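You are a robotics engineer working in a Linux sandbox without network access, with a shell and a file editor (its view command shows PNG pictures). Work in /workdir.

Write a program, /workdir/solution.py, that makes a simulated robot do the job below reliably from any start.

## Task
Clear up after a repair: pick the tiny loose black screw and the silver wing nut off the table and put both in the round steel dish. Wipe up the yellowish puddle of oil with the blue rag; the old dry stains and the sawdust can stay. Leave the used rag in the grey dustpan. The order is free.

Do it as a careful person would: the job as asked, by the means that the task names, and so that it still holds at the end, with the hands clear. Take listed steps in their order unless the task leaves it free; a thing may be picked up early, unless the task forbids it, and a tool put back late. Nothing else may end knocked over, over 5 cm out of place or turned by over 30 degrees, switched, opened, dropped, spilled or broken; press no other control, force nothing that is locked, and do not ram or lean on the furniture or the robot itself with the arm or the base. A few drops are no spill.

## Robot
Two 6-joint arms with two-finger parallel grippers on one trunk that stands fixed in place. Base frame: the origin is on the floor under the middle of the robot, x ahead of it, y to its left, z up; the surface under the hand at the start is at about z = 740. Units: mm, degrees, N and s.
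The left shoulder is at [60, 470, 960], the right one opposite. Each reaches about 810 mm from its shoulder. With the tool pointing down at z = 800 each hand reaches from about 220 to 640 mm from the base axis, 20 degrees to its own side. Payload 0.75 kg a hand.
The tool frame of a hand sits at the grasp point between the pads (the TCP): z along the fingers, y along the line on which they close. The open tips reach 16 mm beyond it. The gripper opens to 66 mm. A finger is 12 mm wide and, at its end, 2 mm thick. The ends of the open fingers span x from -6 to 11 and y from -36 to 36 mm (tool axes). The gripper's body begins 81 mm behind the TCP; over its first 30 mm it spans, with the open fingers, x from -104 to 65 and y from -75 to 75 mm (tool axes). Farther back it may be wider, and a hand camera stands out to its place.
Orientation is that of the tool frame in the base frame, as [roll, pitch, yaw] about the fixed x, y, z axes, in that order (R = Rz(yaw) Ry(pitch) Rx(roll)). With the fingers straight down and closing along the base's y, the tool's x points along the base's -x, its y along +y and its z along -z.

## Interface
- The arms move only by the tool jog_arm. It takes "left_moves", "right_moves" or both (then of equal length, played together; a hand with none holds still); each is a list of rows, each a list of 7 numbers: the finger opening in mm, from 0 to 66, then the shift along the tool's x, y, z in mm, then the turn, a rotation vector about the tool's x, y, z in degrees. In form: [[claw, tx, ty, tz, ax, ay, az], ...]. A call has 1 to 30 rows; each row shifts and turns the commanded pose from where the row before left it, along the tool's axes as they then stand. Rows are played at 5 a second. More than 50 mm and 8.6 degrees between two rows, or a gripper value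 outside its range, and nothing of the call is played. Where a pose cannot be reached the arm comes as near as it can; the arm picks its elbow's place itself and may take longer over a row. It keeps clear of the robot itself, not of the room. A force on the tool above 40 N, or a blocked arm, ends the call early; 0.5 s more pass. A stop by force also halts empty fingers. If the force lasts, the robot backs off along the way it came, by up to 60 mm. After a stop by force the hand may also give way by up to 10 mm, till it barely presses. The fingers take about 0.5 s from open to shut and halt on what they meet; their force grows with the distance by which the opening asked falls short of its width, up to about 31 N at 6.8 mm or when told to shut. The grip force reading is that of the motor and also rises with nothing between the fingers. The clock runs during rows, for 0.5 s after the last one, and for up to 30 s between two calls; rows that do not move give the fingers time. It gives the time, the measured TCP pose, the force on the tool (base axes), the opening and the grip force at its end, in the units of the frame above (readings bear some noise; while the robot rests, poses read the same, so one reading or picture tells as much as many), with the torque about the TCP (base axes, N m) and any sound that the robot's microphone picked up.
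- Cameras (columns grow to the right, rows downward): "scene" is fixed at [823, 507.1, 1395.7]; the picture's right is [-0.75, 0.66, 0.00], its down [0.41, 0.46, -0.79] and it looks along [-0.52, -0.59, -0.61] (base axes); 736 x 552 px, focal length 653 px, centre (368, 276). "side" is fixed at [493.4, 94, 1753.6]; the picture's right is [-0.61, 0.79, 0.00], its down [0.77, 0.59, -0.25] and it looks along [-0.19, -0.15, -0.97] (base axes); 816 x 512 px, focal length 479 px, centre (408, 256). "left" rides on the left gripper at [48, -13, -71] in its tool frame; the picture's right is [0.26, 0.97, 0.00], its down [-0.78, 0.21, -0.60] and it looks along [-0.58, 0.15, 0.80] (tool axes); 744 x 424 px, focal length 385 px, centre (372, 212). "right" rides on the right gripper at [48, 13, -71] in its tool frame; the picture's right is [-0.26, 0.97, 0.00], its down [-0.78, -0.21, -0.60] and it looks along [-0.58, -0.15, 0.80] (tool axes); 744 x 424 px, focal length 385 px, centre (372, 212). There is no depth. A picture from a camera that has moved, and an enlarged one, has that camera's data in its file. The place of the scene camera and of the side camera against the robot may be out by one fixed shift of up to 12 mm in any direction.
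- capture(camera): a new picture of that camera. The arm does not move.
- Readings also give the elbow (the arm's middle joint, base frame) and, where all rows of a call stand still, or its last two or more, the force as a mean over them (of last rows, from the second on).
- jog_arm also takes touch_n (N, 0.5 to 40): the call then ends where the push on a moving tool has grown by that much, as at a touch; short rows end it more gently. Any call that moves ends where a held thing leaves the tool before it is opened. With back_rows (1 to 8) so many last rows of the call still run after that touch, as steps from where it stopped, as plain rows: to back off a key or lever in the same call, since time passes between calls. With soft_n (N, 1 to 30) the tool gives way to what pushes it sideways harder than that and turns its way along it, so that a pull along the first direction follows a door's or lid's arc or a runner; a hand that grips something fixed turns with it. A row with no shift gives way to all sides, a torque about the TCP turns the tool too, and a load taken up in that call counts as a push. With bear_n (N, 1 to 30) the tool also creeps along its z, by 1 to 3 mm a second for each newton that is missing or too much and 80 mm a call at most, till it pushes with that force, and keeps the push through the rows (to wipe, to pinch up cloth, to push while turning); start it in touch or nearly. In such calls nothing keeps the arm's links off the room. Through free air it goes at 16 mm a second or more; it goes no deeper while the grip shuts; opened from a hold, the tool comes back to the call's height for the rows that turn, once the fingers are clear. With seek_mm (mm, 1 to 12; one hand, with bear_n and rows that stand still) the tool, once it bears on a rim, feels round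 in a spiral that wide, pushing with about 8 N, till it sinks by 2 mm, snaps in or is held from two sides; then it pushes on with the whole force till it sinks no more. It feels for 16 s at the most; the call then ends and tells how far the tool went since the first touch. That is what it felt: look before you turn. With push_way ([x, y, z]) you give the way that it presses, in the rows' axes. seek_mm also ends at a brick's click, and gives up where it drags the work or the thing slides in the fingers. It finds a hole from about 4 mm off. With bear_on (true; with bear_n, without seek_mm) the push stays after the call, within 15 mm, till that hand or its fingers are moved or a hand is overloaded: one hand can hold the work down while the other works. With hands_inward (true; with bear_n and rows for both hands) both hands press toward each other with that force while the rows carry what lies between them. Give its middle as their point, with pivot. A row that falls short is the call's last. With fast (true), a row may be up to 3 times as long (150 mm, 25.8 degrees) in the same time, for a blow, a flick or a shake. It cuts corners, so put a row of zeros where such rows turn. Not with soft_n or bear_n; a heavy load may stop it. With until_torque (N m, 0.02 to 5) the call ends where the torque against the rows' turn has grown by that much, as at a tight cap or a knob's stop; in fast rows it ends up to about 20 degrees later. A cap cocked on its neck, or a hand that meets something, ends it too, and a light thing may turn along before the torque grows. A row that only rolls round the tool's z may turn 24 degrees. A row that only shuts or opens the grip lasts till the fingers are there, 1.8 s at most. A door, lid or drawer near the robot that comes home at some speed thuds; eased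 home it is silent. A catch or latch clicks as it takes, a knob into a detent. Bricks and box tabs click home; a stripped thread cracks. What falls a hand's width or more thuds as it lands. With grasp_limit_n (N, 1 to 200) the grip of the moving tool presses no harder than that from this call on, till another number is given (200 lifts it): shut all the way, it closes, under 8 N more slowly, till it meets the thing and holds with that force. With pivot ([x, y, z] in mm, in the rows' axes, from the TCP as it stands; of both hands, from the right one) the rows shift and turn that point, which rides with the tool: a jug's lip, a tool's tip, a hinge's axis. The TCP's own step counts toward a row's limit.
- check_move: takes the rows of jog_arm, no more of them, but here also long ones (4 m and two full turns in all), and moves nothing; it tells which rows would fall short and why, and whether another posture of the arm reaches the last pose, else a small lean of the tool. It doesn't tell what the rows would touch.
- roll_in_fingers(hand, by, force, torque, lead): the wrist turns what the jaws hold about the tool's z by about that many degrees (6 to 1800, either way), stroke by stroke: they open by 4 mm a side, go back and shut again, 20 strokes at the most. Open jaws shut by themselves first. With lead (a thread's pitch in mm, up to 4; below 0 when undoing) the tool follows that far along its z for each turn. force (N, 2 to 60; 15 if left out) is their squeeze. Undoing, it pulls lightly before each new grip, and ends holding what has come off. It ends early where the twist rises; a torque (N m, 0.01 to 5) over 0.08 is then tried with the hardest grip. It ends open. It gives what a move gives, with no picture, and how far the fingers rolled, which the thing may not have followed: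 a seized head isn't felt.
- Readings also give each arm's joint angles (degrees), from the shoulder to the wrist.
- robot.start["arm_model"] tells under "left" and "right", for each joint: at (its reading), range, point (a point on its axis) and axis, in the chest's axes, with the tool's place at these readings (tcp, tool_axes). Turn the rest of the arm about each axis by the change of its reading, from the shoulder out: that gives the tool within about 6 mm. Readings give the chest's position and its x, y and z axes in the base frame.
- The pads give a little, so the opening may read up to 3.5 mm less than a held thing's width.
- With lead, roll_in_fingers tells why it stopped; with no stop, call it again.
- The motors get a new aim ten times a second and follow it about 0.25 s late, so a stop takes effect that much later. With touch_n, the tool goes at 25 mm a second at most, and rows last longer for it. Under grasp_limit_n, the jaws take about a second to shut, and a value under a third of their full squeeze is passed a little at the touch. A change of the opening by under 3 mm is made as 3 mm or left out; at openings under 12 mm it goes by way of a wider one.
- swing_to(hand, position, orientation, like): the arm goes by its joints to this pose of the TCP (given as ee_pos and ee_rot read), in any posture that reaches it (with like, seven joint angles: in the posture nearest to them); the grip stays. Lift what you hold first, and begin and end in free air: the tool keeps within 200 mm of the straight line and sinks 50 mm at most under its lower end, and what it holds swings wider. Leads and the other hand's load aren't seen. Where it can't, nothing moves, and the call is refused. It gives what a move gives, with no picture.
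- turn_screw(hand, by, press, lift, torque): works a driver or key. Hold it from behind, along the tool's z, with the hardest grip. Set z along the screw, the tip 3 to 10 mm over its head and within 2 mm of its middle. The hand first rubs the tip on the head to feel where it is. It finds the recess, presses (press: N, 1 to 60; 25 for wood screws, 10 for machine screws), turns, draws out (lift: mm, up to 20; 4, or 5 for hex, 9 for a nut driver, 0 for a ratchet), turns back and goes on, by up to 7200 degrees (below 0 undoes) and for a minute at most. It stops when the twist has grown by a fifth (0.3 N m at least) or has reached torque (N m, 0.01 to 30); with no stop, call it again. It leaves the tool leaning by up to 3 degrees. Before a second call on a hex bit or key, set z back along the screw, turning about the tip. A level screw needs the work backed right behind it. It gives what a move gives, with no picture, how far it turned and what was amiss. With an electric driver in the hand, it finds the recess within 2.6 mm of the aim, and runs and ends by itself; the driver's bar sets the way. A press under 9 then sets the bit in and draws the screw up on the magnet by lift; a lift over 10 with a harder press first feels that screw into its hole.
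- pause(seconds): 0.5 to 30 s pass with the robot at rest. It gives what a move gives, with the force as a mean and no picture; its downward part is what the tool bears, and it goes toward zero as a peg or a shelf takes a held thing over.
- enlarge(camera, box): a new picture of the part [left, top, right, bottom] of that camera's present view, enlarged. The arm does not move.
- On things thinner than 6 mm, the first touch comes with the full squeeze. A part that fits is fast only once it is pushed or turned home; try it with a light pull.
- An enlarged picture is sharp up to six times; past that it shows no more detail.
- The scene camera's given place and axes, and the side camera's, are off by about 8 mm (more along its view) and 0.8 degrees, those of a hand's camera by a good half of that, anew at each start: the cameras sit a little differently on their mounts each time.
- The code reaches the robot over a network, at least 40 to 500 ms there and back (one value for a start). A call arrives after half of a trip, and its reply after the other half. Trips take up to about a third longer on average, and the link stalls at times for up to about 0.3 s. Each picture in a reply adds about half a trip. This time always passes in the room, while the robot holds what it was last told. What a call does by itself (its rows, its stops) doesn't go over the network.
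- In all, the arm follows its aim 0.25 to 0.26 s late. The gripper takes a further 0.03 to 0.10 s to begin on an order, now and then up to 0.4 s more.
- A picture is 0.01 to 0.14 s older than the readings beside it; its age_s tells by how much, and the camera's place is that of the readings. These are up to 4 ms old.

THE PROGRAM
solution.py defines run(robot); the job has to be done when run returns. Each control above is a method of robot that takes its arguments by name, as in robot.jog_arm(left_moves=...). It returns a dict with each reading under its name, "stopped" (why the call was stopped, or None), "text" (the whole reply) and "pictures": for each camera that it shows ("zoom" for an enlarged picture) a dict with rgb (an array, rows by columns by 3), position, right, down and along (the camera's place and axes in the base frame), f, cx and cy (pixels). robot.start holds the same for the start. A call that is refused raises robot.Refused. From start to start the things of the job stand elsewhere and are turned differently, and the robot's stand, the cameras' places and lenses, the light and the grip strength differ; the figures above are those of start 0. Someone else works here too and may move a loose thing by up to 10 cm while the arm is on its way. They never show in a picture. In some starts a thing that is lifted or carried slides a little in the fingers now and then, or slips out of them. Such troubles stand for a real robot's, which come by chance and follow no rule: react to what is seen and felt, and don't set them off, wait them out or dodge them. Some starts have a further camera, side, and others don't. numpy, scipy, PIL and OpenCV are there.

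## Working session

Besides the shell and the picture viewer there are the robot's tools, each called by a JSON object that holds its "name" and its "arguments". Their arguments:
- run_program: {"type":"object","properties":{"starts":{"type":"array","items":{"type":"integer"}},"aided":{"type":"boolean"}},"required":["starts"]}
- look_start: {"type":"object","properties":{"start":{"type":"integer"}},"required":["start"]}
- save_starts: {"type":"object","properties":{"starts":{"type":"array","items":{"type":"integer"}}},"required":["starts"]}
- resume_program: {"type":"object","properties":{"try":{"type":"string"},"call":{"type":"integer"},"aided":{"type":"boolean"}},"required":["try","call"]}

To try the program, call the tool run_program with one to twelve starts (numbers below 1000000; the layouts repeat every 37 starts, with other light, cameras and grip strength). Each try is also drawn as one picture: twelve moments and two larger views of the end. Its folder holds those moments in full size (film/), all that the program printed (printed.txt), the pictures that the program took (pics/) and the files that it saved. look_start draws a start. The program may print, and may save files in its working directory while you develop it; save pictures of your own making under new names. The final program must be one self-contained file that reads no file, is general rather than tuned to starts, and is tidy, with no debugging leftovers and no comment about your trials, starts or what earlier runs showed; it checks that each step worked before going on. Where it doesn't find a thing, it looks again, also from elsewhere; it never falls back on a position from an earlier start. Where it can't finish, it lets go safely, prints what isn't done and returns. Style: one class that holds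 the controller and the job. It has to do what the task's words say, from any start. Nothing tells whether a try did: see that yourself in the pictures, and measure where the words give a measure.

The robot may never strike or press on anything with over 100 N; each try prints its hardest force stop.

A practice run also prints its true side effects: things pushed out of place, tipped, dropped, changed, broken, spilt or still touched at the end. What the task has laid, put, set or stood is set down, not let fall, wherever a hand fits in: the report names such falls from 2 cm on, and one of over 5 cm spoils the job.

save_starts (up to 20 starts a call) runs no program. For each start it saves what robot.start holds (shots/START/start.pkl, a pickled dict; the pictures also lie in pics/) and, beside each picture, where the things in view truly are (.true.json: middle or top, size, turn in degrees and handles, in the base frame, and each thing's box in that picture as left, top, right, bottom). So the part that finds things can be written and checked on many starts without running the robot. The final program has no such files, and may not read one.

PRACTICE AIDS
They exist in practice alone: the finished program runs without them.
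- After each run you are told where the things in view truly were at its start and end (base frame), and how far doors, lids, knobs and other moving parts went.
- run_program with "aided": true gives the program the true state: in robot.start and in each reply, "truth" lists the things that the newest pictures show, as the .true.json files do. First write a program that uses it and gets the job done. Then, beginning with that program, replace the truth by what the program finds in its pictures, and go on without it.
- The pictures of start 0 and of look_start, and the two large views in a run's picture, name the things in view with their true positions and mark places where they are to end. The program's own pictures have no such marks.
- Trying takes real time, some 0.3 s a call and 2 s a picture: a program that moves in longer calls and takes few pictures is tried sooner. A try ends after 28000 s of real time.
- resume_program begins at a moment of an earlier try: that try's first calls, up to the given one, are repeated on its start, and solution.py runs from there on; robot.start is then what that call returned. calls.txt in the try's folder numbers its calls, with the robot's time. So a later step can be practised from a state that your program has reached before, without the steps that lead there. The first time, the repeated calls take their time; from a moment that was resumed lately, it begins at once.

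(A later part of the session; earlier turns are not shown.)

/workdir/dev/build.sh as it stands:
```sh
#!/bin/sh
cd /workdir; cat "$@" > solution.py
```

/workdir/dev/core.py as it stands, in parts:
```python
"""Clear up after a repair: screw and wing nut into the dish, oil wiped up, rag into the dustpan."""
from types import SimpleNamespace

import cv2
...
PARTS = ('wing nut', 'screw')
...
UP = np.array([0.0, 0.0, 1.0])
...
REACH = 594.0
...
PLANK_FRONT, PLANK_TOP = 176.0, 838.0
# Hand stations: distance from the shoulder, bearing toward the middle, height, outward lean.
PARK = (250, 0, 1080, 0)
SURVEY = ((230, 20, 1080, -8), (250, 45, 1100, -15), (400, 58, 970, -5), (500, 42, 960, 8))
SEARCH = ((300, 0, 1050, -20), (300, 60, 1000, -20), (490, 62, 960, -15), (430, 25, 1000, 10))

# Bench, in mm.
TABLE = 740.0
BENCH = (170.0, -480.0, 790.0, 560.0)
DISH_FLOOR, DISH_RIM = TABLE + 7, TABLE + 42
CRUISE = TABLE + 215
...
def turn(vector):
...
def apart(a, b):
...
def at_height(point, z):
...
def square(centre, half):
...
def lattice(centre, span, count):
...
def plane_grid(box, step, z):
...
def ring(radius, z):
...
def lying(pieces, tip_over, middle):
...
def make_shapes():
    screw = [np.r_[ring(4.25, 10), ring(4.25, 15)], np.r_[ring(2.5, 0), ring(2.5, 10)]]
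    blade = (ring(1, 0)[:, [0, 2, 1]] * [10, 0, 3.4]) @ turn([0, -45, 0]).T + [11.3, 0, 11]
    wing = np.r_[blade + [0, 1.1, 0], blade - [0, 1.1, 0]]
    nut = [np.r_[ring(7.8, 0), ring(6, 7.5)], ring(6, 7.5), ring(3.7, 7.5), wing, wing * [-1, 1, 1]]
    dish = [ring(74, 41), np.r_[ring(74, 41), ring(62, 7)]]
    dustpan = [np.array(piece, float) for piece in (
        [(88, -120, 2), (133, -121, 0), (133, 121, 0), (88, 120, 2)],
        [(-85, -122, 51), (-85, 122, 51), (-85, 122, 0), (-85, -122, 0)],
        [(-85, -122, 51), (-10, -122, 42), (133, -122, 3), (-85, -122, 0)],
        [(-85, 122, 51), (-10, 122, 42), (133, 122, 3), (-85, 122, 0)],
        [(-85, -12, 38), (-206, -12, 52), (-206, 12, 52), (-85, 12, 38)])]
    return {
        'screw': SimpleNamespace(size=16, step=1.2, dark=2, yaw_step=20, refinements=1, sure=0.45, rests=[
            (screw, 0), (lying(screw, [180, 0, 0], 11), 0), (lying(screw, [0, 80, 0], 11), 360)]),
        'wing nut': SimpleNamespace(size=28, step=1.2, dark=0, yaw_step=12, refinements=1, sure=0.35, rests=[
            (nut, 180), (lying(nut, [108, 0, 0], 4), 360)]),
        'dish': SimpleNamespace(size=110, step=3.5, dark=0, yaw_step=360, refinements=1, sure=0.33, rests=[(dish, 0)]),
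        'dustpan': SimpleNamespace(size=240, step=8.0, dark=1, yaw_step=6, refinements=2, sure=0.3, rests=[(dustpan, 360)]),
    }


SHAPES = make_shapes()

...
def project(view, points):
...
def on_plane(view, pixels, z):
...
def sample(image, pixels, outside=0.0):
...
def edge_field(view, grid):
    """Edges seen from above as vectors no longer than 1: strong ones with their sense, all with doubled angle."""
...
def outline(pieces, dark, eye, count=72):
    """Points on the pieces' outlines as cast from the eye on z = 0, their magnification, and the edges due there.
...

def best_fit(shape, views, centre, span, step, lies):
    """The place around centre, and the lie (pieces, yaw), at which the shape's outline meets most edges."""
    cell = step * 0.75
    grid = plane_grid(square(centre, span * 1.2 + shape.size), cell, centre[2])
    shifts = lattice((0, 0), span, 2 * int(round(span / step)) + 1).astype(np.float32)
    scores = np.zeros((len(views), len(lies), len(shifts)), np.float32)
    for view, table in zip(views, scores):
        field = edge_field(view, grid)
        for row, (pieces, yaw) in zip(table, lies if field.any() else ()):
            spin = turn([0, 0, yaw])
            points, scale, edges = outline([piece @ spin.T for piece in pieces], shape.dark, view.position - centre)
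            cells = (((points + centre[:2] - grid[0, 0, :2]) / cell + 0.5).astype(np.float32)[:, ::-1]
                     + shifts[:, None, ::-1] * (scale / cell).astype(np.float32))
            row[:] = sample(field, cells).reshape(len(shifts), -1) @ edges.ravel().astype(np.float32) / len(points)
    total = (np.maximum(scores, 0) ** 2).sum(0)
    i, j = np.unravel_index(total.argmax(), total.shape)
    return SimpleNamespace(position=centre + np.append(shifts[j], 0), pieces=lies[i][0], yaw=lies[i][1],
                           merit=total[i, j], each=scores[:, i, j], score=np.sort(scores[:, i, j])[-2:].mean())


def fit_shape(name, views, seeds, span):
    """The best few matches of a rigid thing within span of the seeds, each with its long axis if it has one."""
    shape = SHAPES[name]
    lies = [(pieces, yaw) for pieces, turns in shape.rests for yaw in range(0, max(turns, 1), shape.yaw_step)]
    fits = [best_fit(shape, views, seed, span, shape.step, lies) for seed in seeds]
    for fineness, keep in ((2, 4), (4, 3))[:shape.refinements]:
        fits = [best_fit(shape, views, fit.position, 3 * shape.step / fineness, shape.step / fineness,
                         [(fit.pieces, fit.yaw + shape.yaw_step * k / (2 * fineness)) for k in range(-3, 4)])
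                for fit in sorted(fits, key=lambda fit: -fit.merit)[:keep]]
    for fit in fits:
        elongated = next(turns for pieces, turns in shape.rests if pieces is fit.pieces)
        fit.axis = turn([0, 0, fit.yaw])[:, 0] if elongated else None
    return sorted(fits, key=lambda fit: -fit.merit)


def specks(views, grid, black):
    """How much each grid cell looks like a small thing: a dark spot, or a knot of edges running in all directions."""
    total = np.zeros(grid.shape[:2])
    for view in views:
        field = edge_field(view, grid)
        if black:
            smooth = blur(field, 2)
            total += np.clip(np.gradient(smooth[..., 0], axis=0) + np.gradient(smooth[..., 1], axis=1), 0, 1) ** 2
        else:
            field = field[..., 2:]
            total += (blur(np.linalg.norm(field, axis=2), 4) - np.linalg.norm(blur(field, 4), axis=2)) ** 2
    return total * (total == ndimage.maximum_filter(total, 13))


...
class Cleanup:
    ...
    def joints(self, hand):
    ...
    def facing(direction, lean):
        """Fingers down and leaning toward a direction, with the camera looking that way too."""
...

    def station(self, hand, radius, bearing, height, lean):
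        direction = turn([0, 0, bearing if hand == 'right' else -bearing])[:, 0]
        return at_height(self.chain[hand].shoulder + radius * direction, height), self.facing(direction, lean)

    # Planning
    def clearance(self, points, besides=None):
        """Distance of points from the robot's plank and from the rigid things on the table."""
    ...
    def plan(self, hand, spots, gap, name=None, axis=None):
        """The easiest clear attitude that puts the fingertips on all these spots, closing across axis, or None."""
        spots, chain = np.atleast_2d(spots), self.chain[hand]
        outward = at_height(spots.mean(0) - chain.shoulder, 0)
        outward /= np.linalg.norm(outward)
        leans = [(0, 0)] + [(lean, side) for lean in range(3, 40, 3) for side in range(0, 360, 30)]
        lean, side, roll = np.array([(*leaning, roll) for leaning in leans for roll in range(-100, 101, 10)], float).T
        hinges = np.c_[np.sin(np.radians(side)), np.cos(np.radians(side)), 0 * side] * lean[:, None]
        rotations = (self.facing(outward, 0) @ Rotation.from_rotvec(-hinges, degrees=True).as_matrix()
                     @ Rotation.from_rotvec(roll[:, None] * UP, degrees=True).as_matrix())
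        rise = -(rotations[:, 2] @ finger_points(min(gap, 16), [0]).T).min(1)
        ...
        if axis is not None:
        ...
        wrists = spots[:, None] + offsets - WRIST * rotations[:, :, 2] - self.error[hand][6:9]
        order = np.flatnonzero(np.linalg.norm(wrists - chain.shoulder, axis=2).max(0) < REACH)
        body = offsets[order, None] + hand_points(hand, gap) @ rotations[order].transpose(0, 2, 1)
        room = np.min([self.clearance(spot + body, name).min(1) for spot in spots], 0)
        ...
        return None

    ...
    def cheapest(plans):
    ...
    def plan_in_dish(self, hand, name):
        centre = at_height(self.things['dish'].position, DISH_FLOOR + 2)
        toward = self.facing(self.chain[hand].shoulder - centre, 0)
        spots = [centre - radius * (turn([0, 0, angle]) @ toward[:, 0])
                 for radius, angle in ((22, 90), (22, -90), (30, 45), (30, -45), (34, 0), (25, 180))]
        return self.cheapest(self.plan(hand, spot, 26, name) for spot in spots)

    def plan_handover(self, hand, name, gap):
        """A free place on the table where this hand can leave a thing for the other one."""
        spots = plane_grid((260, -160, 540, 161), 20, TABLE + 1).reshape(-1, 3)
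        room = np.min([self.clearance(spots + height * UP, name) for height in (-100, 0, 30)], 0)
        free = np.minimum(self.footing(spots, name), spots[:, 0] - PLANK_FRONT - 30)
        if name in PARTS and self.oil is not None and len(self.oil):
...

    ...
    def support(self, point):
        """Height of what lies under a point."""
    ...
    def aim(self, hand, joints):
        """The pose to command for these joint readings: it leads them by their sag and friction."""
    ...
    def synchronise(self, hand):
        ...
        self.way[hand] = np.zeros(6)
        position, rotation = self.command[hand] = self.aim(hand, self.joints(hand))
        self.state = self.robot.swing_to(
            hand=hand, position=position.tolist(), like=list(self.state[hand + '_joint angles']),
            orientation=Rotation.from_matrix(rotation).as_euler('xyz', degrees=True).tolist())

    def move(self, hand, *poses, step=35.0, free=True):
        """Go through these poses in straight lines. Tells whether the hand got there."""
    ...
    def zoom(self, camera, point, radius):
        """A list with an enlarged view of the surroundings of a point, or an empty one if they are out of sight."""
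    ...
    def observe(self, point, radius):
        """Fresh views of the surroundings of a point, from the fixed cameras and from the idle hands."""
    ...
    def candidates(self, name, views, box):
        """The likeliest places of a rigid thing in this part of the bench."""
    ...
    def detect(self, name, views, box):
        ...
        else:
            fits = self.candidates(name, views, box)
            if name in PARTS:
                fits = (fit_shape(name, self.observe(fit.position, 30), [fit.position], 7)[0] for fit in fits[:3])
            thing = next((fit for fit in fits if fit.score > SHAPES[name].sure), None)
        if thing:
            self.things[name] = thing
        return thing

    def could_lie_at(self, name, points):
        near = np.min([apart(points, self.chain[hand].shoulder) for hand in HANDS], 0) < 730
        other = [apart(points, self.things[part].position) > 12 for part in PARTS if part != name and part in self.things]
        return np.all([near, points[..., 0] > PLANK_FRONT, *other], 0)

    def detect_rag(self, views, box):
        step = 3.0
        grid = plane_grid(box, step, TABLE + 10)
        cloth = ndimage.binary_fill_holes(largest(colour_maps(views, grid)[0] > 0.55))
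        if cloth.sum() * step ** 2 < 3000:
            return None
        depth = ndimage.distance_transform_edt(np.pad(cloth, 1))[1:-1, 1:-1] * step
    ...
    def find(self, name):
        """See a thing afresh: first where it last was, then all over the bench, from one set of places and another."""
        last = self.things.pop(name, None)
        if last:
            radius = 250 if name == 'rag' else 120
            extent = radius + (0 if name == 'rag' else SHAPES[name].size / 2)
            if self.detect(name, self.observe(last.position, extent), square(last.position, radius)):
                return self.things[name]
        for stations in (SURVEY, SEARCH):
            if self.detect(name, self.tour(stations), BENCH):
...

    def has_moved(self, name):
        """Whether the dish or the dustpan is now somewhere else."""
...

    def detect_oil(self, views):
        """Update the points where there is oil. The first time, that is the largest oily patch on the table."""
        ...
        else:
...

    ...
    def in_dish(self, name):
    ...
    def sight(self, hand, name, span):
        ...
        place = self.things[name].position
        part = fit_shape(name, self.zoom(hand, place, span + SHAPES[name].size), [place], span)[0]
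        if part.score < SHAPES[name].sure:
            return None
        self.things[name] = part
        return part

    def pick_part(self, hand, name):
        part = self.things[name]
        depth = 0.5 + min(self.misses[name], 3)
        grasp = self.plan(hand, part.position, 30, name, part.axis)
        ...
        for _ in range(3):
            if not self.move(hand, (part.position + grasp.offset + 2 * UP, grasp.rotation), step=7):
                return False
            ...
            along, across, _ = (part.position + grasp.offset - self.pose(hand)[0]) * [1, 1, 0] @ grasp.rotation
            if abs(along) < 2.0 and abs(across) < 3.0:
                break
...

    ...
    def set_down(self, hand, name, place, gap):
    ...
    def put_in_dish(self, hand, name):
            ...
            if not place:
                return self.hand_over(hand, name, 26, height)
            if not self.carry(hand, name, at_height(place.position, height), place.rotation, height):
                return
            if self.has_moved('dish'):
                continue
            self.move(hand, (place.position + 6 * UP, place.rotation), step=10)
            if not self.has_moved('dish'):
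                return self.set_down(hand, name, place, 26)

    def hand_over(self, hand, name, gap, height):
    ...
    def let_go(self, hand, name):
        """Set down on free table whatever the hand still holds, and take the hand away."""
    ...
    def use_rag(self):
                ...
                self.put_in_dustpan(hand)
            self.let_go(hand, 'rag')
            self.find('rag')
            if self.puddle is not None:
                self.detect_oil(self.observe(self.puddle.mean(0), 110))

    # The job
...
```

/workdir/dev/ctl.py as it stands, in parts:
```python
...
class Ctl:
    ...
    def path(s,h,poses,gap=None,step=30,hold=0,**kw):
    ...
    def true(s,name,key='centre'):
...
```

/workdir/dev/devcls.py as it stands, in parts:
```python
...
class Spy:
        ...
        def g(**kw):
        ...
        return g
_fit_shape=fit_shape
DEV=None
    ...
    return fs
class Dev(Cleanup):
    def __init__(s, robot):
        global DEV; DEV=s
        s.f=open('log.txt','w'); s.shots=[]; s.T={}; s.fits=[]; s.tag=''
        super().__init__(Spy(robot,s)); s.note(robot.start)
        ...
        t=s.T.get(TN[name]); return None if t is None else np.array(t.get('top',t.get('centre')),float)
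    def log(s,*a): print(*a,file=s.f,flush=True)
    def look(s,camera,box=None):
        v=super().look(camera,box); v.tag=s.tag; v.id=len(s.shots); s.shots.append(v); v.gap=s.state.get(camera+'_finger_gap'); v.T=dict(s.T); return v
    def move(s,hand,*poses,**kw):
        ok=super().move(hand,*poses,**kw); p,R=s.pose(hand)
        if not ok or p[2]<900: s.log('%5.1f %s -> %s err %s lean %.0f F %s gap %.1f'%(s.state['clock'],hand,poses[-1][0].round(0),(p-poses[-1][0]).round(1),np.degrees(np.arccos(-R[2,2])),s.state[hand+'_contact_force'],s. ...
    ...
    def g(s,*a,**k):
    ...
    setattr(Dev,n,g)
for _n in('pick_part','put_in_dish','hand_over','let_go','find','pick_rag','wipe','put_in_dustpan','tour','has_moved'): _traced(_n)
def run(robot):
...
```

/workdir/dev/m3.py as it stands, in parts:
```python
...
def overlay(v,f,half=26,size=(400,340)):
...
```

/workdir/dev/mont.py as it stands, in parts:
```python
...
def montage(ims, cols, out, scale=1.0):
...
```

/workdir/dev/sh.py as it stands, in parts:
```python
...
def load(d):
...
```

View /workdir/view/a.png

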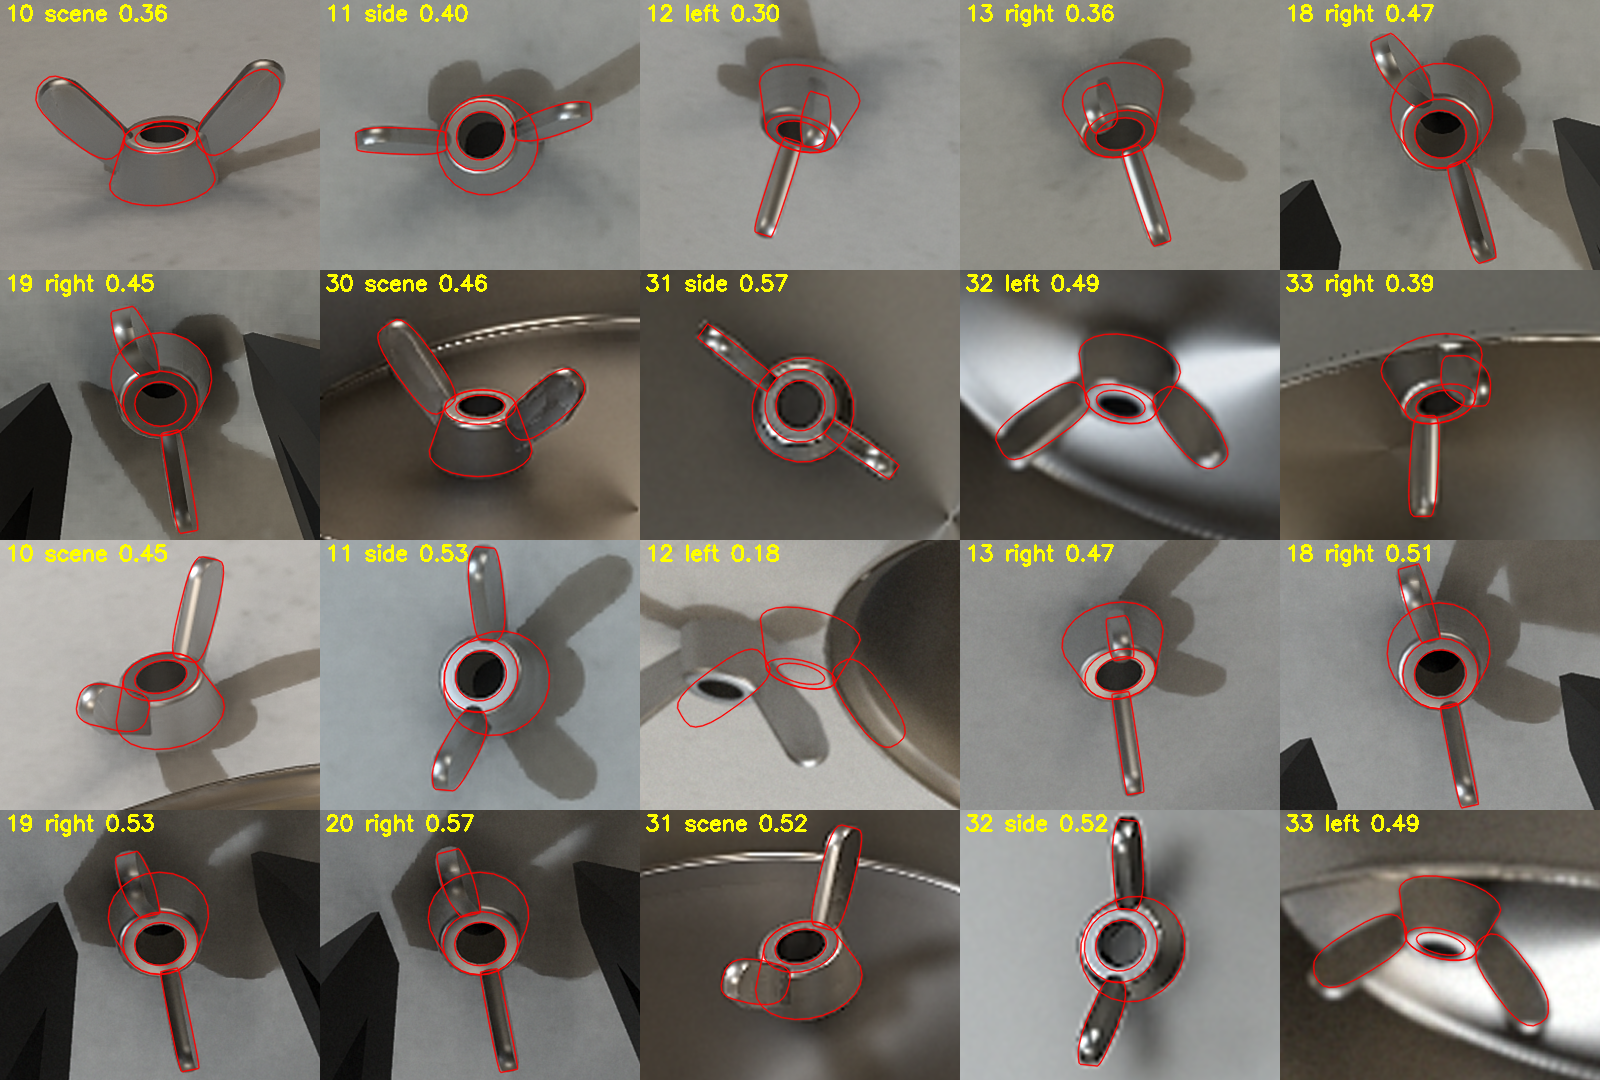

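```bash
cd /workdir; export OMP_NUM_THREADS=1 OPENBLAS_NUM_THREADS=1; python - <<'E'
import re
s=open('dev/core.py').read()
def rep(a,b,n=1):
    global s
    assert s.count(a)==n,(s.count(a),a); s=s.replace(a,b)
rep('''    blade = (ring(1, 0)[:, [0, 2, 1]] * [10, 0, 3.4]) @ turn([0, -45, 0]).T + [11.3, 0, 11]
    wing = np.r_[blade + [0, 1.1, 0], blade - [0, 1.1, 0]]
    nut = [np.r_[ring(7.8, 0), ring(6, 7.5)], ring(6, 7.5), ring(3.7, 7.5), wing, wing * [-1, 1, 1]]
''','''    blade = (ring(1, 0)[:, [0, 2, 1]] * [8.7, 0, 3.5]) @ turn([0, -46, 0]).T + [11.9, 0, 11.4]
    wing = np.r_[blade + [0, 1.2, 0], blade - [0, 1.2, 0]]
    nut = [np.r_[ring(8.1, 0), ring(5.7, 7.7)], ring(5.7, 7.7), ring(3.85, 7.7), wing, wing * [-1, 1, 1]]
''')
a=s.index("    return {\n        'screw': SimpleNamespace(size=16"); b=s.index("SHAPES = make_shapes()")
s=s[:a]+'''
    def shape(size, step, dark, yaw_step, sure, *rests):
        lies = [[SimpleNamespace(pieces=pieces, yaw=yaw, round=not turns) for yaw in range(0, max(turns, 1), yaw_step)]
                for pieces, turns in rests]
        return SimpleNamespace(size=size, step=step, dark=dark, yaw_step=yaw_step, sure=sure, lies=lies)

    return {
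        'screw': shape(16, 1.2, 2, 20, 0.3, (screw, 0), (lying(screw, [180, 0, 0], 11), 0),
                       (lying(screw, [0, 80, 0], 11), 360)),
        'wing nut': shape(28, 1.2, 0, 12, 0.3, (nut, 180), (lying(nut, [108, 0, 0], 4), 360)),
        'dish': shape(110, 3.5, 0, 1, 0.33, (dish, 0)),
        'dustpan': shape(240, 8.0, 1, 6, 0.3, (dustpan, 360)),
    }


'''+s[b:]
a=s.index("def best_fit("); b=s.index("def specks(")
s=s[:a]+'''def best_fit(shape, views, centre, span, step, lies):
    """The place around centre, and the lie, at which the shape's outline meets most edges.

    Its merit counts all views; its score is that of the two best, as the others may not show it.
    """
    cell = step * 0.75
    grid = plane_grid(square(centre, span * 1.2 + shape.size), cell, centre[2])
    shifts = lattice((0, 0), span, 2 * int(round(span / step)) + 1).astype(np.float32)
    scores = np.zeros((len(views), len(lies), len(shifts)), np.float32)
    for view, table in zip(views, scores):
        field = edge_field(view, grid)
        for row, lie in zip(table, lies if field.any() else ()):
            spin = turn([0, 0, lie.yaw])
            points, scale, edges = outline([piece @ spin.T for piece in lie.pieces], shape.dark, view.position - centre)
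            cells = (((points + centre[:2] - grid[0, 0, :2]) / cell + 0.5).astype(np.float32)[:, ::-1]
                     + shifts[:, None, ::-1] * (scale / cell).astype(np.float32))
            row[:] = sample(field, cells).reshape(len(shifts), -1) @ edges.ravel().astype(np.float32) / len(points)
    total = (np.maximum(scores, 0) ** 2).sum(0)
    i, j = np.unravel_index(total.argmax(), total.shape)
    return SimpleNamespace(**vars(lies[i]), position=centre + np.append(shifts[j], 0), merit=total[i, j],
                           axis=None if lies[i].round else turn([0, 0, lies[i].yaw])[:, 0],
                           score=np.sort(scores[:, i, j])[-2:].mean())


def refine(shape, views, fit, *finenesses):
    for fineness in finenesses:
        offsets = [0] if fit.round else np.arange(-3, 4) * shape.yaw_step / (2 * fineness)
        lies = [SimpleNamespace(pieces=fit.pieces, yaw=fit.yaw + offset, round=fit.round) for offset in offsets]
        fit = best_fit(shape, views, fit.position, 3 * shape.step / fineness, shape.step / fineness, lies)
    return fit


def ranked(fits):
    return sorted(fits, key=lambda fit: -fit.merit)


def fit_shape(name, views, seeds, span):
    """The best few matches of a rigid thing within span of the seeds."""
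    shape = SHAPES[name]
    fits = ranked(best_fit(shape, views, seed, span, shape.step, sum(shape.lies, [])) for seed in seeds)
    return ranked(refine(shape, views, fit, *((2, 4) if name == 'dustpan' else (2,))) for fit in fits[:4])


def examine(name, view, place, span):
    """The best match of a part in one enlarged view, with each way of lying tried down to fine detail."""
    shape = SHAPES[name]
    return ranked(refine(shape, [view], best_fit(shape, [view], place, span, shape.step, lies), 2, 4)
                  for lies in shape.lies)[0]


'''+s[b:]
open('dev/core.py','w').write(s)
E
cat > dev/ev2.py <<'E'
import sys; sys.path.insert(0,'/workdir/dev')
from m3 import *
TN={'screw':'hex socket screw','wing nut':'wing nut'}
def go(a):
    run,name=a; S=load(run)['shots']; rng=np.random.default_rng(0); true=[]; false=[]
    for v in S:
        if v.f<700: continue
        t=v.T[TN[name]]; c=at_height(t['centre'],t['foot_top_z'][0]); h,w=v.shade.shape; u=project(v,c)
        if c[2]<756 and .15<u[0]/w<.85 and .15<u[1]/h<.85:
            f=examine(name,v,c,12); true.append((v.id,v.camera[0:2],round(float(f.score),2),int(apart(f.position,c))))
        for k in range(2):
            p=on_plane(v,np.array([w,h])*(.5 if k==0 else rng.uniform(.2,.8,2)),TABLE)
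            if apart(p,c)>45 and 150<p[0]<800: f=examine(name,v,p,12); false.append((f.score,v,f))
    false.sort(key=lambda x:-x[0])
    return true,[round(float(x[0]),2) for x in false[:10]],len(false),[overlay(v,f,size=(260,220)) for _,v,f in false[:6]]
if __name__=='__main__':
    from multiprocessing import Pool
    cv2.setNumThreads(1); ims=[]; A=[(r,n) for n in TN for r in sys.argv[1:]]
    for a,(t,f,n,im) in zip(A,Pool(2).imap(go,A)): print(a,' '.join('%d%s:%.2f/%d'%x for x in t),'\n  false',n,f); ims+=im
    montage(ims,6,'/workdir/view/a.png')
E
python dev/ev2.py runs/012_start2 runs/012_start0
```

```text
('runs/012_start2', 'screw') 0sc:0.31/8 14sc:0.34/7 15si:0.63/1 16le:0.15/16 17ri:0.59/9 46sc:0.31/8 66sc:0.31/8 88ri:0.62/1 89ri:0.62/1 90ri:0.61/1 91ri:0.57/0 98sc:0.44/12 99si:0.58/1 100le:0.25/9 101ri:0.38/15 102sc:0.43/12 103si:0.61/1 104le:0.26/9 105ri:0.39/13 107si:0.59/1 108le:0.26/8 109ri:0.27/11 110sc:0.51/11 111si:0.60/1 112le:0.26/7 113ri:0.40/12 114sc:0.50/11 115si:0.59/1 116le:0.26/8 117ri:0.40/14 118sc:0.40/12 131sc:0.49/11 132si:0.60/1 133le:0.25/7 134ri:0.36/12 135sc:0.49/11 136si:0.63/1 137le:0.26/7 138ri:0.43/15 139sc:0.40/12 149sc:0.51/11 150si:0.60/1 151le:0.26/7 152ri:0.39/13 
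  false 185 [0.53, 0.52, 0.52, 0.51, 0.4, 0.36, 0.34, 0.32, 0.31, 0.31]
('runs/012_start0', 'screw') 14sc:0.64/11 15si:0.65/1 16le:0.05/18 17ri:0.60/11 91ri:0.64/1 92ri:0.65/2 99sc:0.48/1 100si:0.68/2 101le:0.23/15 102ri:0.24/15 103sc:0.48/1 104si:0.67/1 105le:0.24/15 106ri:0.27/15 107sc:0.50/1 108si:0.59/2 109le:0.19/15 110ri:0.21/14 111sc:0.50/1 112si:0.59/2 113le:0.18/15 114ri:0.23/16 115sc:0.50/1 116si:0.59/2 117le:0.18/15 118ri:0.22/16 129sc:0.50/1 130si:0.59/2 131le:0.17/15 132ri:0.23/15 151sc:0.50/1 152si:0.59/2 153le:0.16/15 154ri:0.23/15 164sc:0.44/1 
  false 214 [0.44, 0.37, 0.34, 0.33, 0.33, 0.32, 0.32, 0.32, 0.31, 0.31]
('runs/012_start2', 'wing nut') 0sc:0.43/1 10sc:0.39/1 11si:0.39/1 12le:0.21/14 13ri:0.39/3 18ri:0.39/1 23sc:0.33/11 24si:0.19/12 25le:0.37/11 26sc:0.43/2 27si:0.45/2 28le:0.35/5 29ri:0.36/4 30sc:0.44/2 31si:0.54/2 32le:0.36/5 33ri:0.31/4 34sc:0.37/2 35si:0.52/2 36le:0.35/5 37ri:0.33/2 38sc:0.37/1 39si:0.52/2 40le:0.35/5 41ri:0.25/2 42sc:0.38/2 43si:0.52/2 44le:0.36/6 45ri:0.31/2 46sc:0.38/1 56sc:0.43/2 57si:0.42/2 58le:0.35/4 59ri:0.35/2 66sc:0.38/1 76sc:0.42/2 77si:0.53/2 78le:0.36/5 79ri:0.37/3 84sc:0.41/2 85si:0.53/2 86le:0.37/5 87ri:0.29/4 92sc:0.43/2 93si:0.20/8 94le:0.29/12 95sc:0.29/6 96si:0.24/15 97le:0.33/12 98sc:0.33/1 99si:0.43/1 100le:0.31/9 101ri:0.29/12 102sc:0.35/1 103si:0.45/1 104le:0.32/10 105ri:0.29/11 107si:0.51/1 108le:0.37/5 109ri:0.27/7 110sc:0.40/1 111si:0.37/1 112le:0.36/5 113ri:0.28/12 115si:0.36/1 116le:0.35/5 117ri:0.26/12 118sc:0.32/12 131sc:0.35/2 132si:0.35/1 133le:0.35/4 134ri:0.29/12 135sc:0.39/1 136si:0.35/2 137le:0.37/4 138ri:0.28/12 139sc:0.32/12 149sc:0.38/1 150si:0.37/1 151le:0.33/5 152ri:0.28/12 
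  false 138 [0.45, 0.45, 0.45, 0.45, 0.44, 0.4, 0.36, 0.35, 0.34, 0.34]
('runs/012_start0', 'wing nut') 10sc:0.47/1 11si:0.52/0 12le:0.29/15 13ri:0.47/9 18ri:0.45/1 24sc:0.32/6 25si:0.20/5 26le:0.38/16 27sc:0.41/2 28si:0.49/1 29le:0.44/14 30ri:0.34/14 31sc:0.47/2 32si:0.54/1 33le:0.44/14 34ri:0.23/12 39sc:0.46/2 40si:0.52/1 41le:0.31/16 42ri:0.42/14 57sc:0.45/2 58si:0.51/1 59le:0.33/15 60ri:0.45/14 79sc:0.46/2 80si:0.52/1 81le:0.30/16 82ri:0.37/14 93sc:0.43/2 94si:0.21/11 95le:0.48/14 96sc:0.33/12 97si:0.21/9 98le:0.28/6 99sc:0.42/9 100si:0.42/4 101le:0.25/12 102ri:0.20/14 103sc:0.45/9 104si:0.40/4 105le:0.25/12 106ri:0.20/13 107sc:0.44/9 108si:0.47/4 109le:0.24/15 110ri:0.16/14 111sc:0.42/9 112si:0.42/4 113le:0.23/15 115sc:0.46/9 116si:0.47/4 117le:0.11/12 118ri:0.20/13 129sc:0.42/9 130si:0.47/4 131le:0.21/14 132ri:0.16/12 151sc:0.41/9 152si:0.48/5 153le:0.21/14 154ri:0.19/14 164sc:0.48/9 166ri:0.19/12 
  false 182 [0.38, 0.37, 0.37, 0.36, 0.36, 0.34, 0.33, 0.32, 0.32, 0.32]
```

View /workdir/view/a.png

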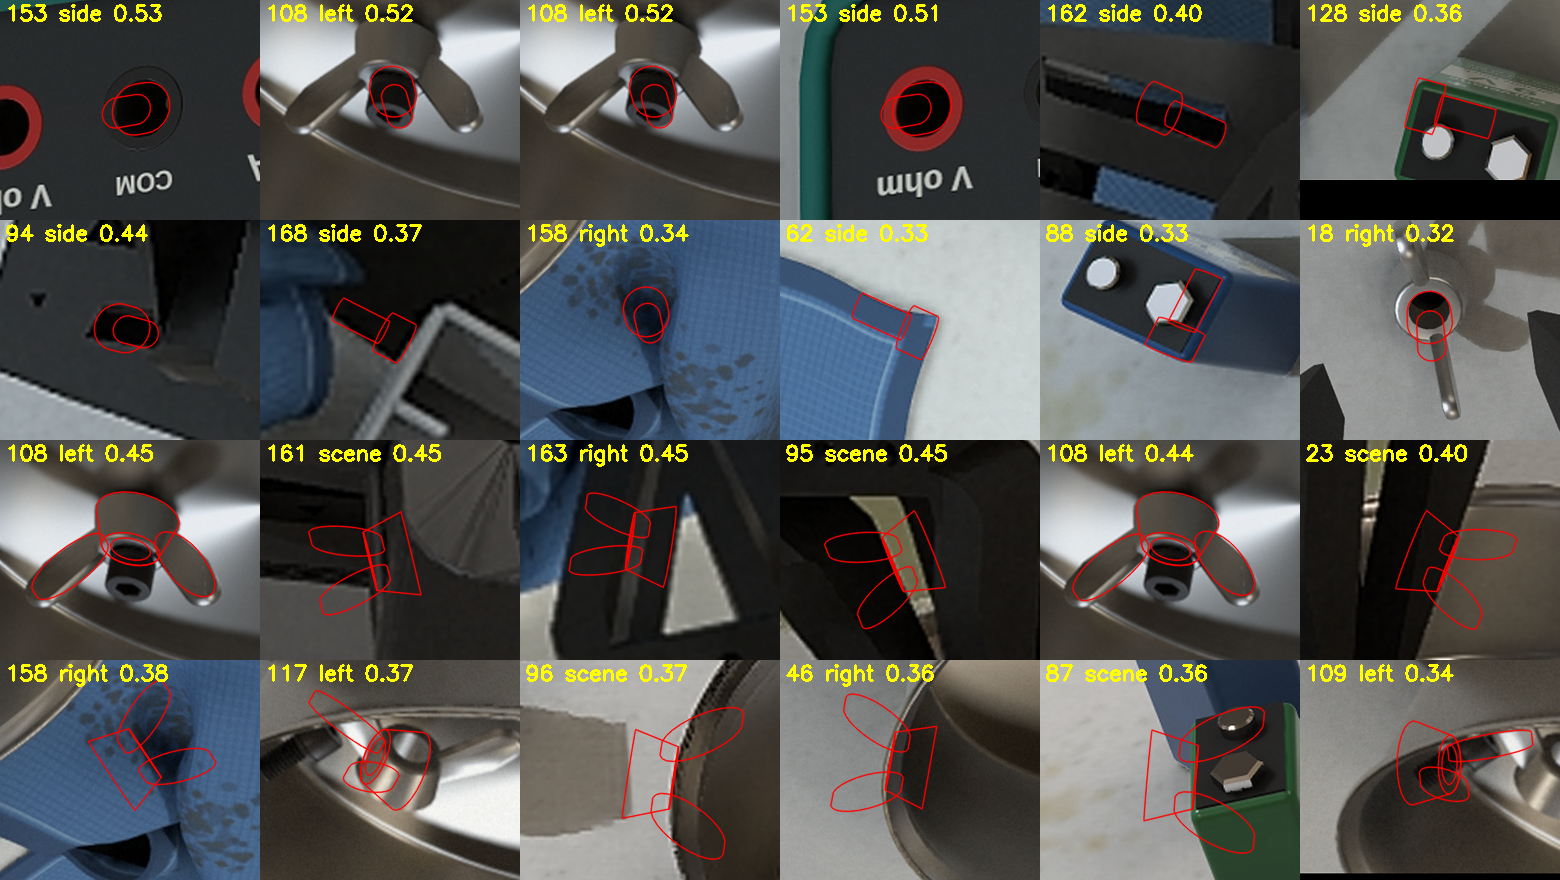

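```bash
cd /workdir; export OMP_NUM_THREADS=1 OPENBLAS_NUM_THREADS=1; python - <<'E'
s=open('dev/core.py').read()
def rep(a,b,n=1):
    global s
    assert s.count(a)==n,(s.count(a),a); s=s.replace(a,b)
rep("nut = [np.r_[ring(8.1, 0), ring(5.7, 7.7)], ring(5.7, 7.7), ring(3.85, 7.7), wing, wing * [-1, 1, 1]]","nut = [np.r_[ring(8.1, 0), ring(5.7, 7.7)], wing, wing * [-1, 1, 1]]")
rep("(nut, 180), (lying(nut","(nut + [ring(5.7, 7.7), ring(3.85, 7.7)], 180),\n                          (lying(nut")
open('dev/core.py','w').write(s)
E
sed -i 's/for n in TN for r/for n in list(TN)[1:] for r/' dev/ev2.py; python dev/ev2.py runs/012_start2 runs/012_start0 | cut -c1-700
```

```text
('runs/012_start2', 'wing nut') 0sc:0.45/1 10sc:0.38/1 11si:0.41/1 12le:0.17/6 13ri:0.39/3 18ri:0.44/1 23sc:0.28/6 24si:0.24/11 25le:0.32/15 26sc:0.47/1 27si:0.48/2 28le:0.31/10 29ri:0.34/4 30sc:0.45/1 31si:0.56/2 32le:0.35/9 33ri:0.30/4 34sc:0.41/1 35si:0.52/2 36le:0.30/11 37ri:0.25/4 38sc:0.41/1 39si:0.50/2 40le:0.32/11 41ri:0.24/2 42sc:0.40/1 43si:0.52/2 44le:0.32/11 45ri:0.26/3 46sc:0.43/1 56sc:0.45/1 57si:0.51/2 58le:0.30/10 59ri:0.34/2 66sc:0.43/1 76sc:0.45/1 77si:0.52/2 78le:0.32/10 79ri:0.31/4 84sc:0.44/1 85si:0.51/2 86le:0.29/9 87ri:0.33/3 92sc:0.48/1 93si:0.20/9 94le:0.34/10 95sc:0.26/3 96si:0.28/14 97le:0.32/12 98sc:0.36/1 99si:0.44/2 100le:0.32/12 101ri:0.24/9 102sc:0.38/1 103si:
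  false 138 [0.44, 0.44, 0.32, 0.31, 0.3, 0.29, 0.28, 0.28, 0.27, 0.27]
('runs/012_start0', 'wing nut') 10sc:0.46/1 11si:0.48/0 12le:0.20/16 13ri:0.46/9 18ri:0.46/1 24sc:0.26/11 25si:0.24/10 26le:0.36/10 27sc:0.40/2 28si:0.50/1 29le:0.46/14 30ri:0.20/5 31sc:0.42/2 32si:0.51/1 33le:0.46/14 34ri:0.18/12 39sc:0.43/2 40si:0.52/1 41le:0.29/8 42ri:0.35/14 57sc:0.44/1 58si:0.51/1 59le:0.30/7 60ri:0.44/14 79sc:0.43/1 80si:0.54/1 81le:0.28/9 82ri:0.33/14 93sc:0.41/2 94si:0.21/12 95le:0.48/14 96sc:0.25/9 97si:0.23/8 98le:0.28/8 99sc:0.48/9 100si:0.49/5 101le:0.24/11 102ri:0.18/14 103sc:0.47/9 104si:0.46/4 105le:0.28/11 106ri:0.21/14 107sc:0.47/9 108si:0.49/4 109le:0.24/14 110ri:0.17/13 111sc:0.47/9 112si:0.47/4 113le:0.25/14 115sc:0.49/9 116si:0.49/4 117le:0.26/14 118ri:0
  false 182 [0.41, 0.32, 0.29, 0.29, 0.28, 0.28, 0.28, 0.27, 0.27, 0.27]
```

View /workdir/view/a.png

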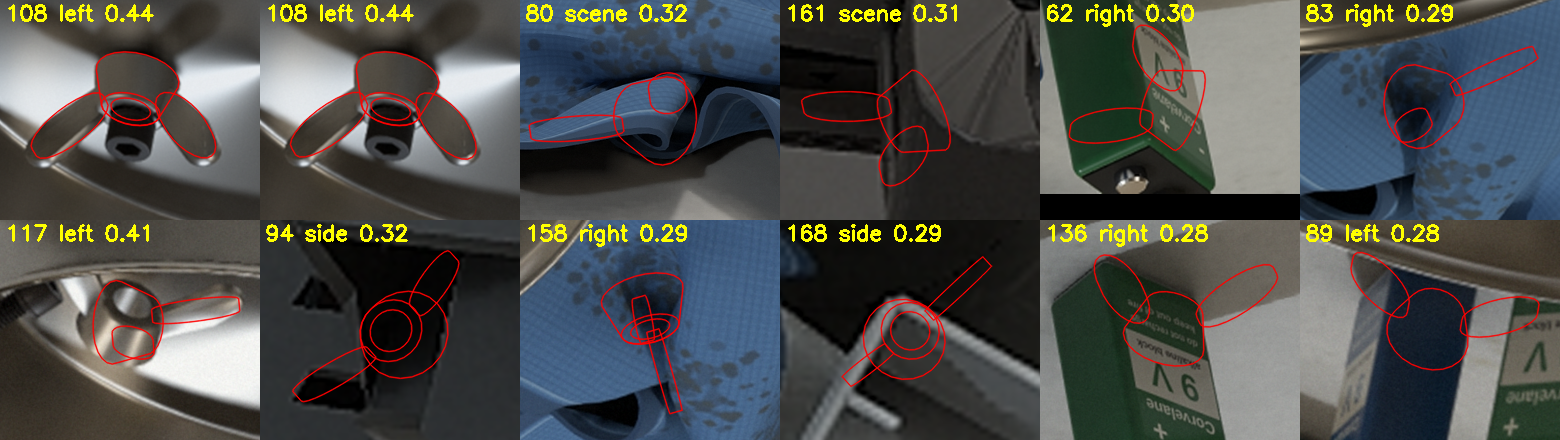

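```bash
cd /workdir; export OMP_NUM_THREADS=1 OPENBLAS_NUM_THREADS=1; python - <<'E'
s=open('dev/core.py').read()
def rep(a,b,n=1):
    global s
    assert s.count(a)==n,(s.count(a),a); s=s.replace(a,b)
rep('''# Hand stations: distance from the shoulder, bearing toward the middle, height, outward lean.
PARK = (250, 0, 1080, 0)
SURVEY = ((230, 20, 1080, -8), (250, 45, 1100, -15), (400, 58, 970, -5), (500, 42, 960, 8))
SEARCH = ((300, 0, 1050, -20), (300, 60, 1000, -20), (490, 62, 960, -15), (430, 25, 1000, 10))
''','''# Hand stations: distance from the shoulder, its bearing toward the middle, height, lean and its bearing.
PARK = (250, 0, 1080, 0, 0)
SURVEY = ((230, 20, 1080, -8, 20), (250, 45, 1100, -15, 45), (400, 58, 970, -5, 58), (500, 42, 960, 8, 42),
          (430, 55, 1000, 20, 10), (250, 0, 1080, 24, 58))
SEARCH = ((300, 0, 1050, -20, 0), (300, 60, 1000, -20, 60), (490, 62, 960, -15, 62), (430, 25, 1000, 10, 25))
''')
rep("DISH_FLOOR, DISH_RIM = TABLE + 7, TABLE + 42","DISH_FLOOR, DISH_RIM = TABLE + 14, TABLE + 42")
rep('''    def station(self, hand, radius, bearing, height, lean):
        direction = turn([0, 0, bearing if hand == 'right' else -bearing])[:, 0]
        return at_height(self.chain[hand].shoulder + radius * direction, height), self.facing(direction, lean)
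''','''    def station(self, hand, radius, bearing, height, lean, heading):
        outward, ahead = (turn([0, 0, angle if hand == 'right' else -angle])[:, 0] for angle in (bearing, heading))
        return at_height(self.chain[hand].shoulder + radius * outward, height), self.facing(ahead, lean)
''')
rep("'screw': shape(16, 1.2, 2, 20, 0.3,","'screw': shape(16, 1.2, 2, 20, 0.48,")
rep("shape(28, 1.2, 0, 12, 0.3,","shape(30, 1.2, 0, 12, 0.34,")
rep('''        order = np.flatnonzero(np.linalg.norm(wrists - chain.shoulder, axis=2).max(0) < REACH)
''','''        stretch = np.linalg.norm(wrists - chain.shoulder, axis=2).max(0)
        cost += np.maximum(stretch - REACH + 16, 0) / 20
        order = np.flatnonzero(stretch < REACH)
''')
rep('''        centre = at_height(self.things['dish'].position, DISH_FLOOR + 2)
        toward = self.facing(self.chain[hand].shoulder - centre, 0)
        spots = [centre - radius * (turn([0, 0, angle]) @ toward[:, 0])
                 for radius, angle in ((22, 90), (22, -90), (30, 45), (30, -45), (34, 0), (25, 180))]
        return self.cheapest(self.plan(hand, spot, 26, name) for spot in spots)
''','''        centre = at_height(self.things['dish'].position, DISH_FLOOR + 1)
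        toward = self.facing(self.chain[hand].shoulder - centre, 0)
        spots = [centre - radius * (turn([0, 0, angle]) @ toward[:, 0])
                 for radius, angle in ((24, 90), (24, -90), (32, 42), (32, -42), (28, 135), (28, -135))]
        return self.cheapest(self.plan(hand, spot, 24, name) for spot in spots)
''')
rep("plane_grid((260, -160, 540, 161), 20, TABLE + 1).reshape(-1, 3)\n        room = np.min([self.clearance(spots + height * UP, name) for height in (-100, 0, 30)], 0)\n","plane_grid((280, -160, 540, 161), 20, TABLE + 1).reshape(-1, 3)\n")
rep('''        position, rotation = self.command[hand] = self.aim(hand, self.joints(hand))
        self.state = self.robot.swing_to(
            hand=hand, position=position.tolist(), like=list(self.state[hand + '_joint angles']),
            orientation=Rotation.from_matrix(rotation).as_euler('xyz', degrees=True).tolist())
''','''        position, rotation = self.command[hand] = self.aim(hand, self.joints(hand))
        with suppress(self.robot.Refused):
            self.state = self.robot.swing_to(
                hand=hand, position=position.tolist(), like=list(self.state[hand + '_joint angles']),
                orientation=Rotation.from_matrix(rotation).as_euler('xyz', degrees=True).tolist())
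''')
rep("from types import SimpleNamespace\n","from contextlib import suppress\nfrom types import SimpleNamespace\n")
rep('''            fits = self.candidates(name, views, box)
            if name in PARTS:
                fits = (fit_shape(name, self.observe(fit.position, 30), [fit.position], 7)[0] for fit in fits[:3])
            thing = next((fit for fit in fits if fit.score > SHAPES[name].sure), None)
        if thing:
            self.things[name] = thing
        return thing
''','''            fits = self.candidates(name, views, box)
            if name in PARTS:
                thing = next(filter(None, (self.confirm(name, fit.position, 6) for fit in fits)), None)
            else:
                thing = next((fit for fit in fits if fit.score > SHAPES[name].sure), None)
        if thing:
            self.things[name] = thing
        return thing

    def confirm(self, name, place, span):
        """The part, if two enlarged views show it within span of this place and agree on where."""
        views = self.observe(place, span + 24)
        fits = ranked(examine(name, view, place, span) for view in views)
        for first, second in combinations(fits, 2):
            if (first.score + second.score) / 2 > SHAPES[name].sure and apart(first.position, second.position) < 9:
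                first.position = (first.position + second.position) / 2
                return first
        return None
''')
rep("from contextlib import suppress\n","from contextlib import suppress\nfrom itertools import combinations\n")
rep('''        last = self.things.pop(name, None)
        if last:
            radius = 250 if name == 'rag' else 120
''','''        last = self.things.pop(name, None)
        if last and name in PARTS and (part := self.confirm(name, at_height(last.position, self.support(last.position)), 14)):
            self.things[name] = part
            return part
        if last:
            radius = 250 if name == 'rag' else 120
''')
rep('''        part = fit_shape(name, self.zoom(hand, place, span + SHAPES[name].size), [place], span)[0]
        if part.score < SHAPES[name].sure:
            return None
        self.things[name] = part
        return part
''','''        for view in self.zoom(hand, place, span + SHAPES[name].size):
            part = examine(name, view, place, span)
            if part.score > 0.8 * SHAPES[name].sure:
                self.things[name] = part
                return part
        return None
''')
rep("depth = 0.5 + min(self.misses[name], 3)","depth = 2 + 2 * min(self.misses[name], 3)")
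rep("grasp.offset + 2 * UP, grasp.rotation), step=7)","grasp.offset + 5 * UP, grasp.rotation), step=7)")
rep("if abs(along) < 2.0 and abs(across) < 3.0:","if abs(along) < 2.5 and abs(across) < 4:")
rep("return self.hand_over(hand, name, 26, height)","return self.hand_over(hand, name, 24, height)")
rep('''            self.move(hand, (place.position + 6 * UP, place.rotation), step=10)
            if not self.has_moved('dish'):
                return self.set_down(hand, name, place, 26)''','''            self.move(hand, (place.position + 10 * UP, place.rotation), step=10)
            if not self.has_moved('dish'):
                return self.set_down(hand, name, place, 24)''')
rep('''            self.has_moved('dish')
            self.find(name)
        return self.in_dish(name)
''','''            self.has_moved('dish')
            part, released = self.things[name], self.in_dish(name)
            if not self.find(name) and released:
                self.things[name] = part
''')
rep('''            self.let_go(hand, 'rag')
            self.find('rag')
''','''            self.let_go(hand, 'rag')
            if 'dustpan' in self.things:
                self.has_moved('dustpan')
            self.find('rag')
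''')
open('dev/core.py','w').write(s)

s=open('dev/devcls.py').read()
a=s.index("_fit_shape=fit_shape"); b=s.index("class Dev(")
s=s[:a]+'''_fit_shape=fit_shape; _examine=examine
DEV=None
def _rest(name,f): return [L[0].pieces is f.pieces for L in SHAPES[name].lies].index(True)
def _err(name,f):
    tp=DEV.tp(name); return None if tp is None else (f.position-tp)[:2].round(0)
def fit_shape(name,views,seeds,span):
    fs=_fit_shape(name,views,seeds,span); d=DEV
    if not fs or not views or not d or span<9: return fs
    f=fs[0]
    d.log('   fit %s v%d.. n%d -> %s yaw %.0f rest %d score %.2f next %s | err %s'%(name,views[0].id,len(views),f.position.round(0),f.yaw,_rest(name,f),f.score,[round(float(g.score),2) for g in fs[1:] if apart(g.position,f.position)>10],_err(name,f)))
    return fs
def examine(name,view,place,span):
    f=_examine(name,view,place,span); DEV.ex.append('%d%s %.2f r%d %s'%(view.id,view.camera[:2],f.score,_rest(name,f),_err(name,f))); return f
'''+s[b:]
s=s.replace("s.tag=''","s.tag=''; s.ex=[]")
s=s.replace("    def log(s,*a): print(*a,file=s.f,flush=True)","""    def log(s,*a):
        if s.ex: print('   ex',' | '.join(s.ex),file=s.f); s.ex=[]
        print(*a,file=s.f,flush=True)
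    def confirm(s,name,place,span):
        r=super().confirm(name,place,span); s.ex.append('confirm %s %s %s'%(name,place.round(0),bool(r))); s.log(); return r""")
s=s.replace("""print(*a,file=s.f,flush=True)
    def confirm""","""a and print(*a,file=s.f,flush=True)
    def confirm""")
s=s.replace(",'tour','has_moved')",",'tour')")
s=s.replace("    def detect_oil(","""    def has_moved(s,name):
        r=super().has_moved(name)
        if r: s.log('   MOVED',name)
        return r
    def detect_oil(""")
open('dev/devcls.py','w').write(s)
E
dev/build.sh dev/core.py dev/devcls.py; python -c "import solution"
```

```text
(no output)
```

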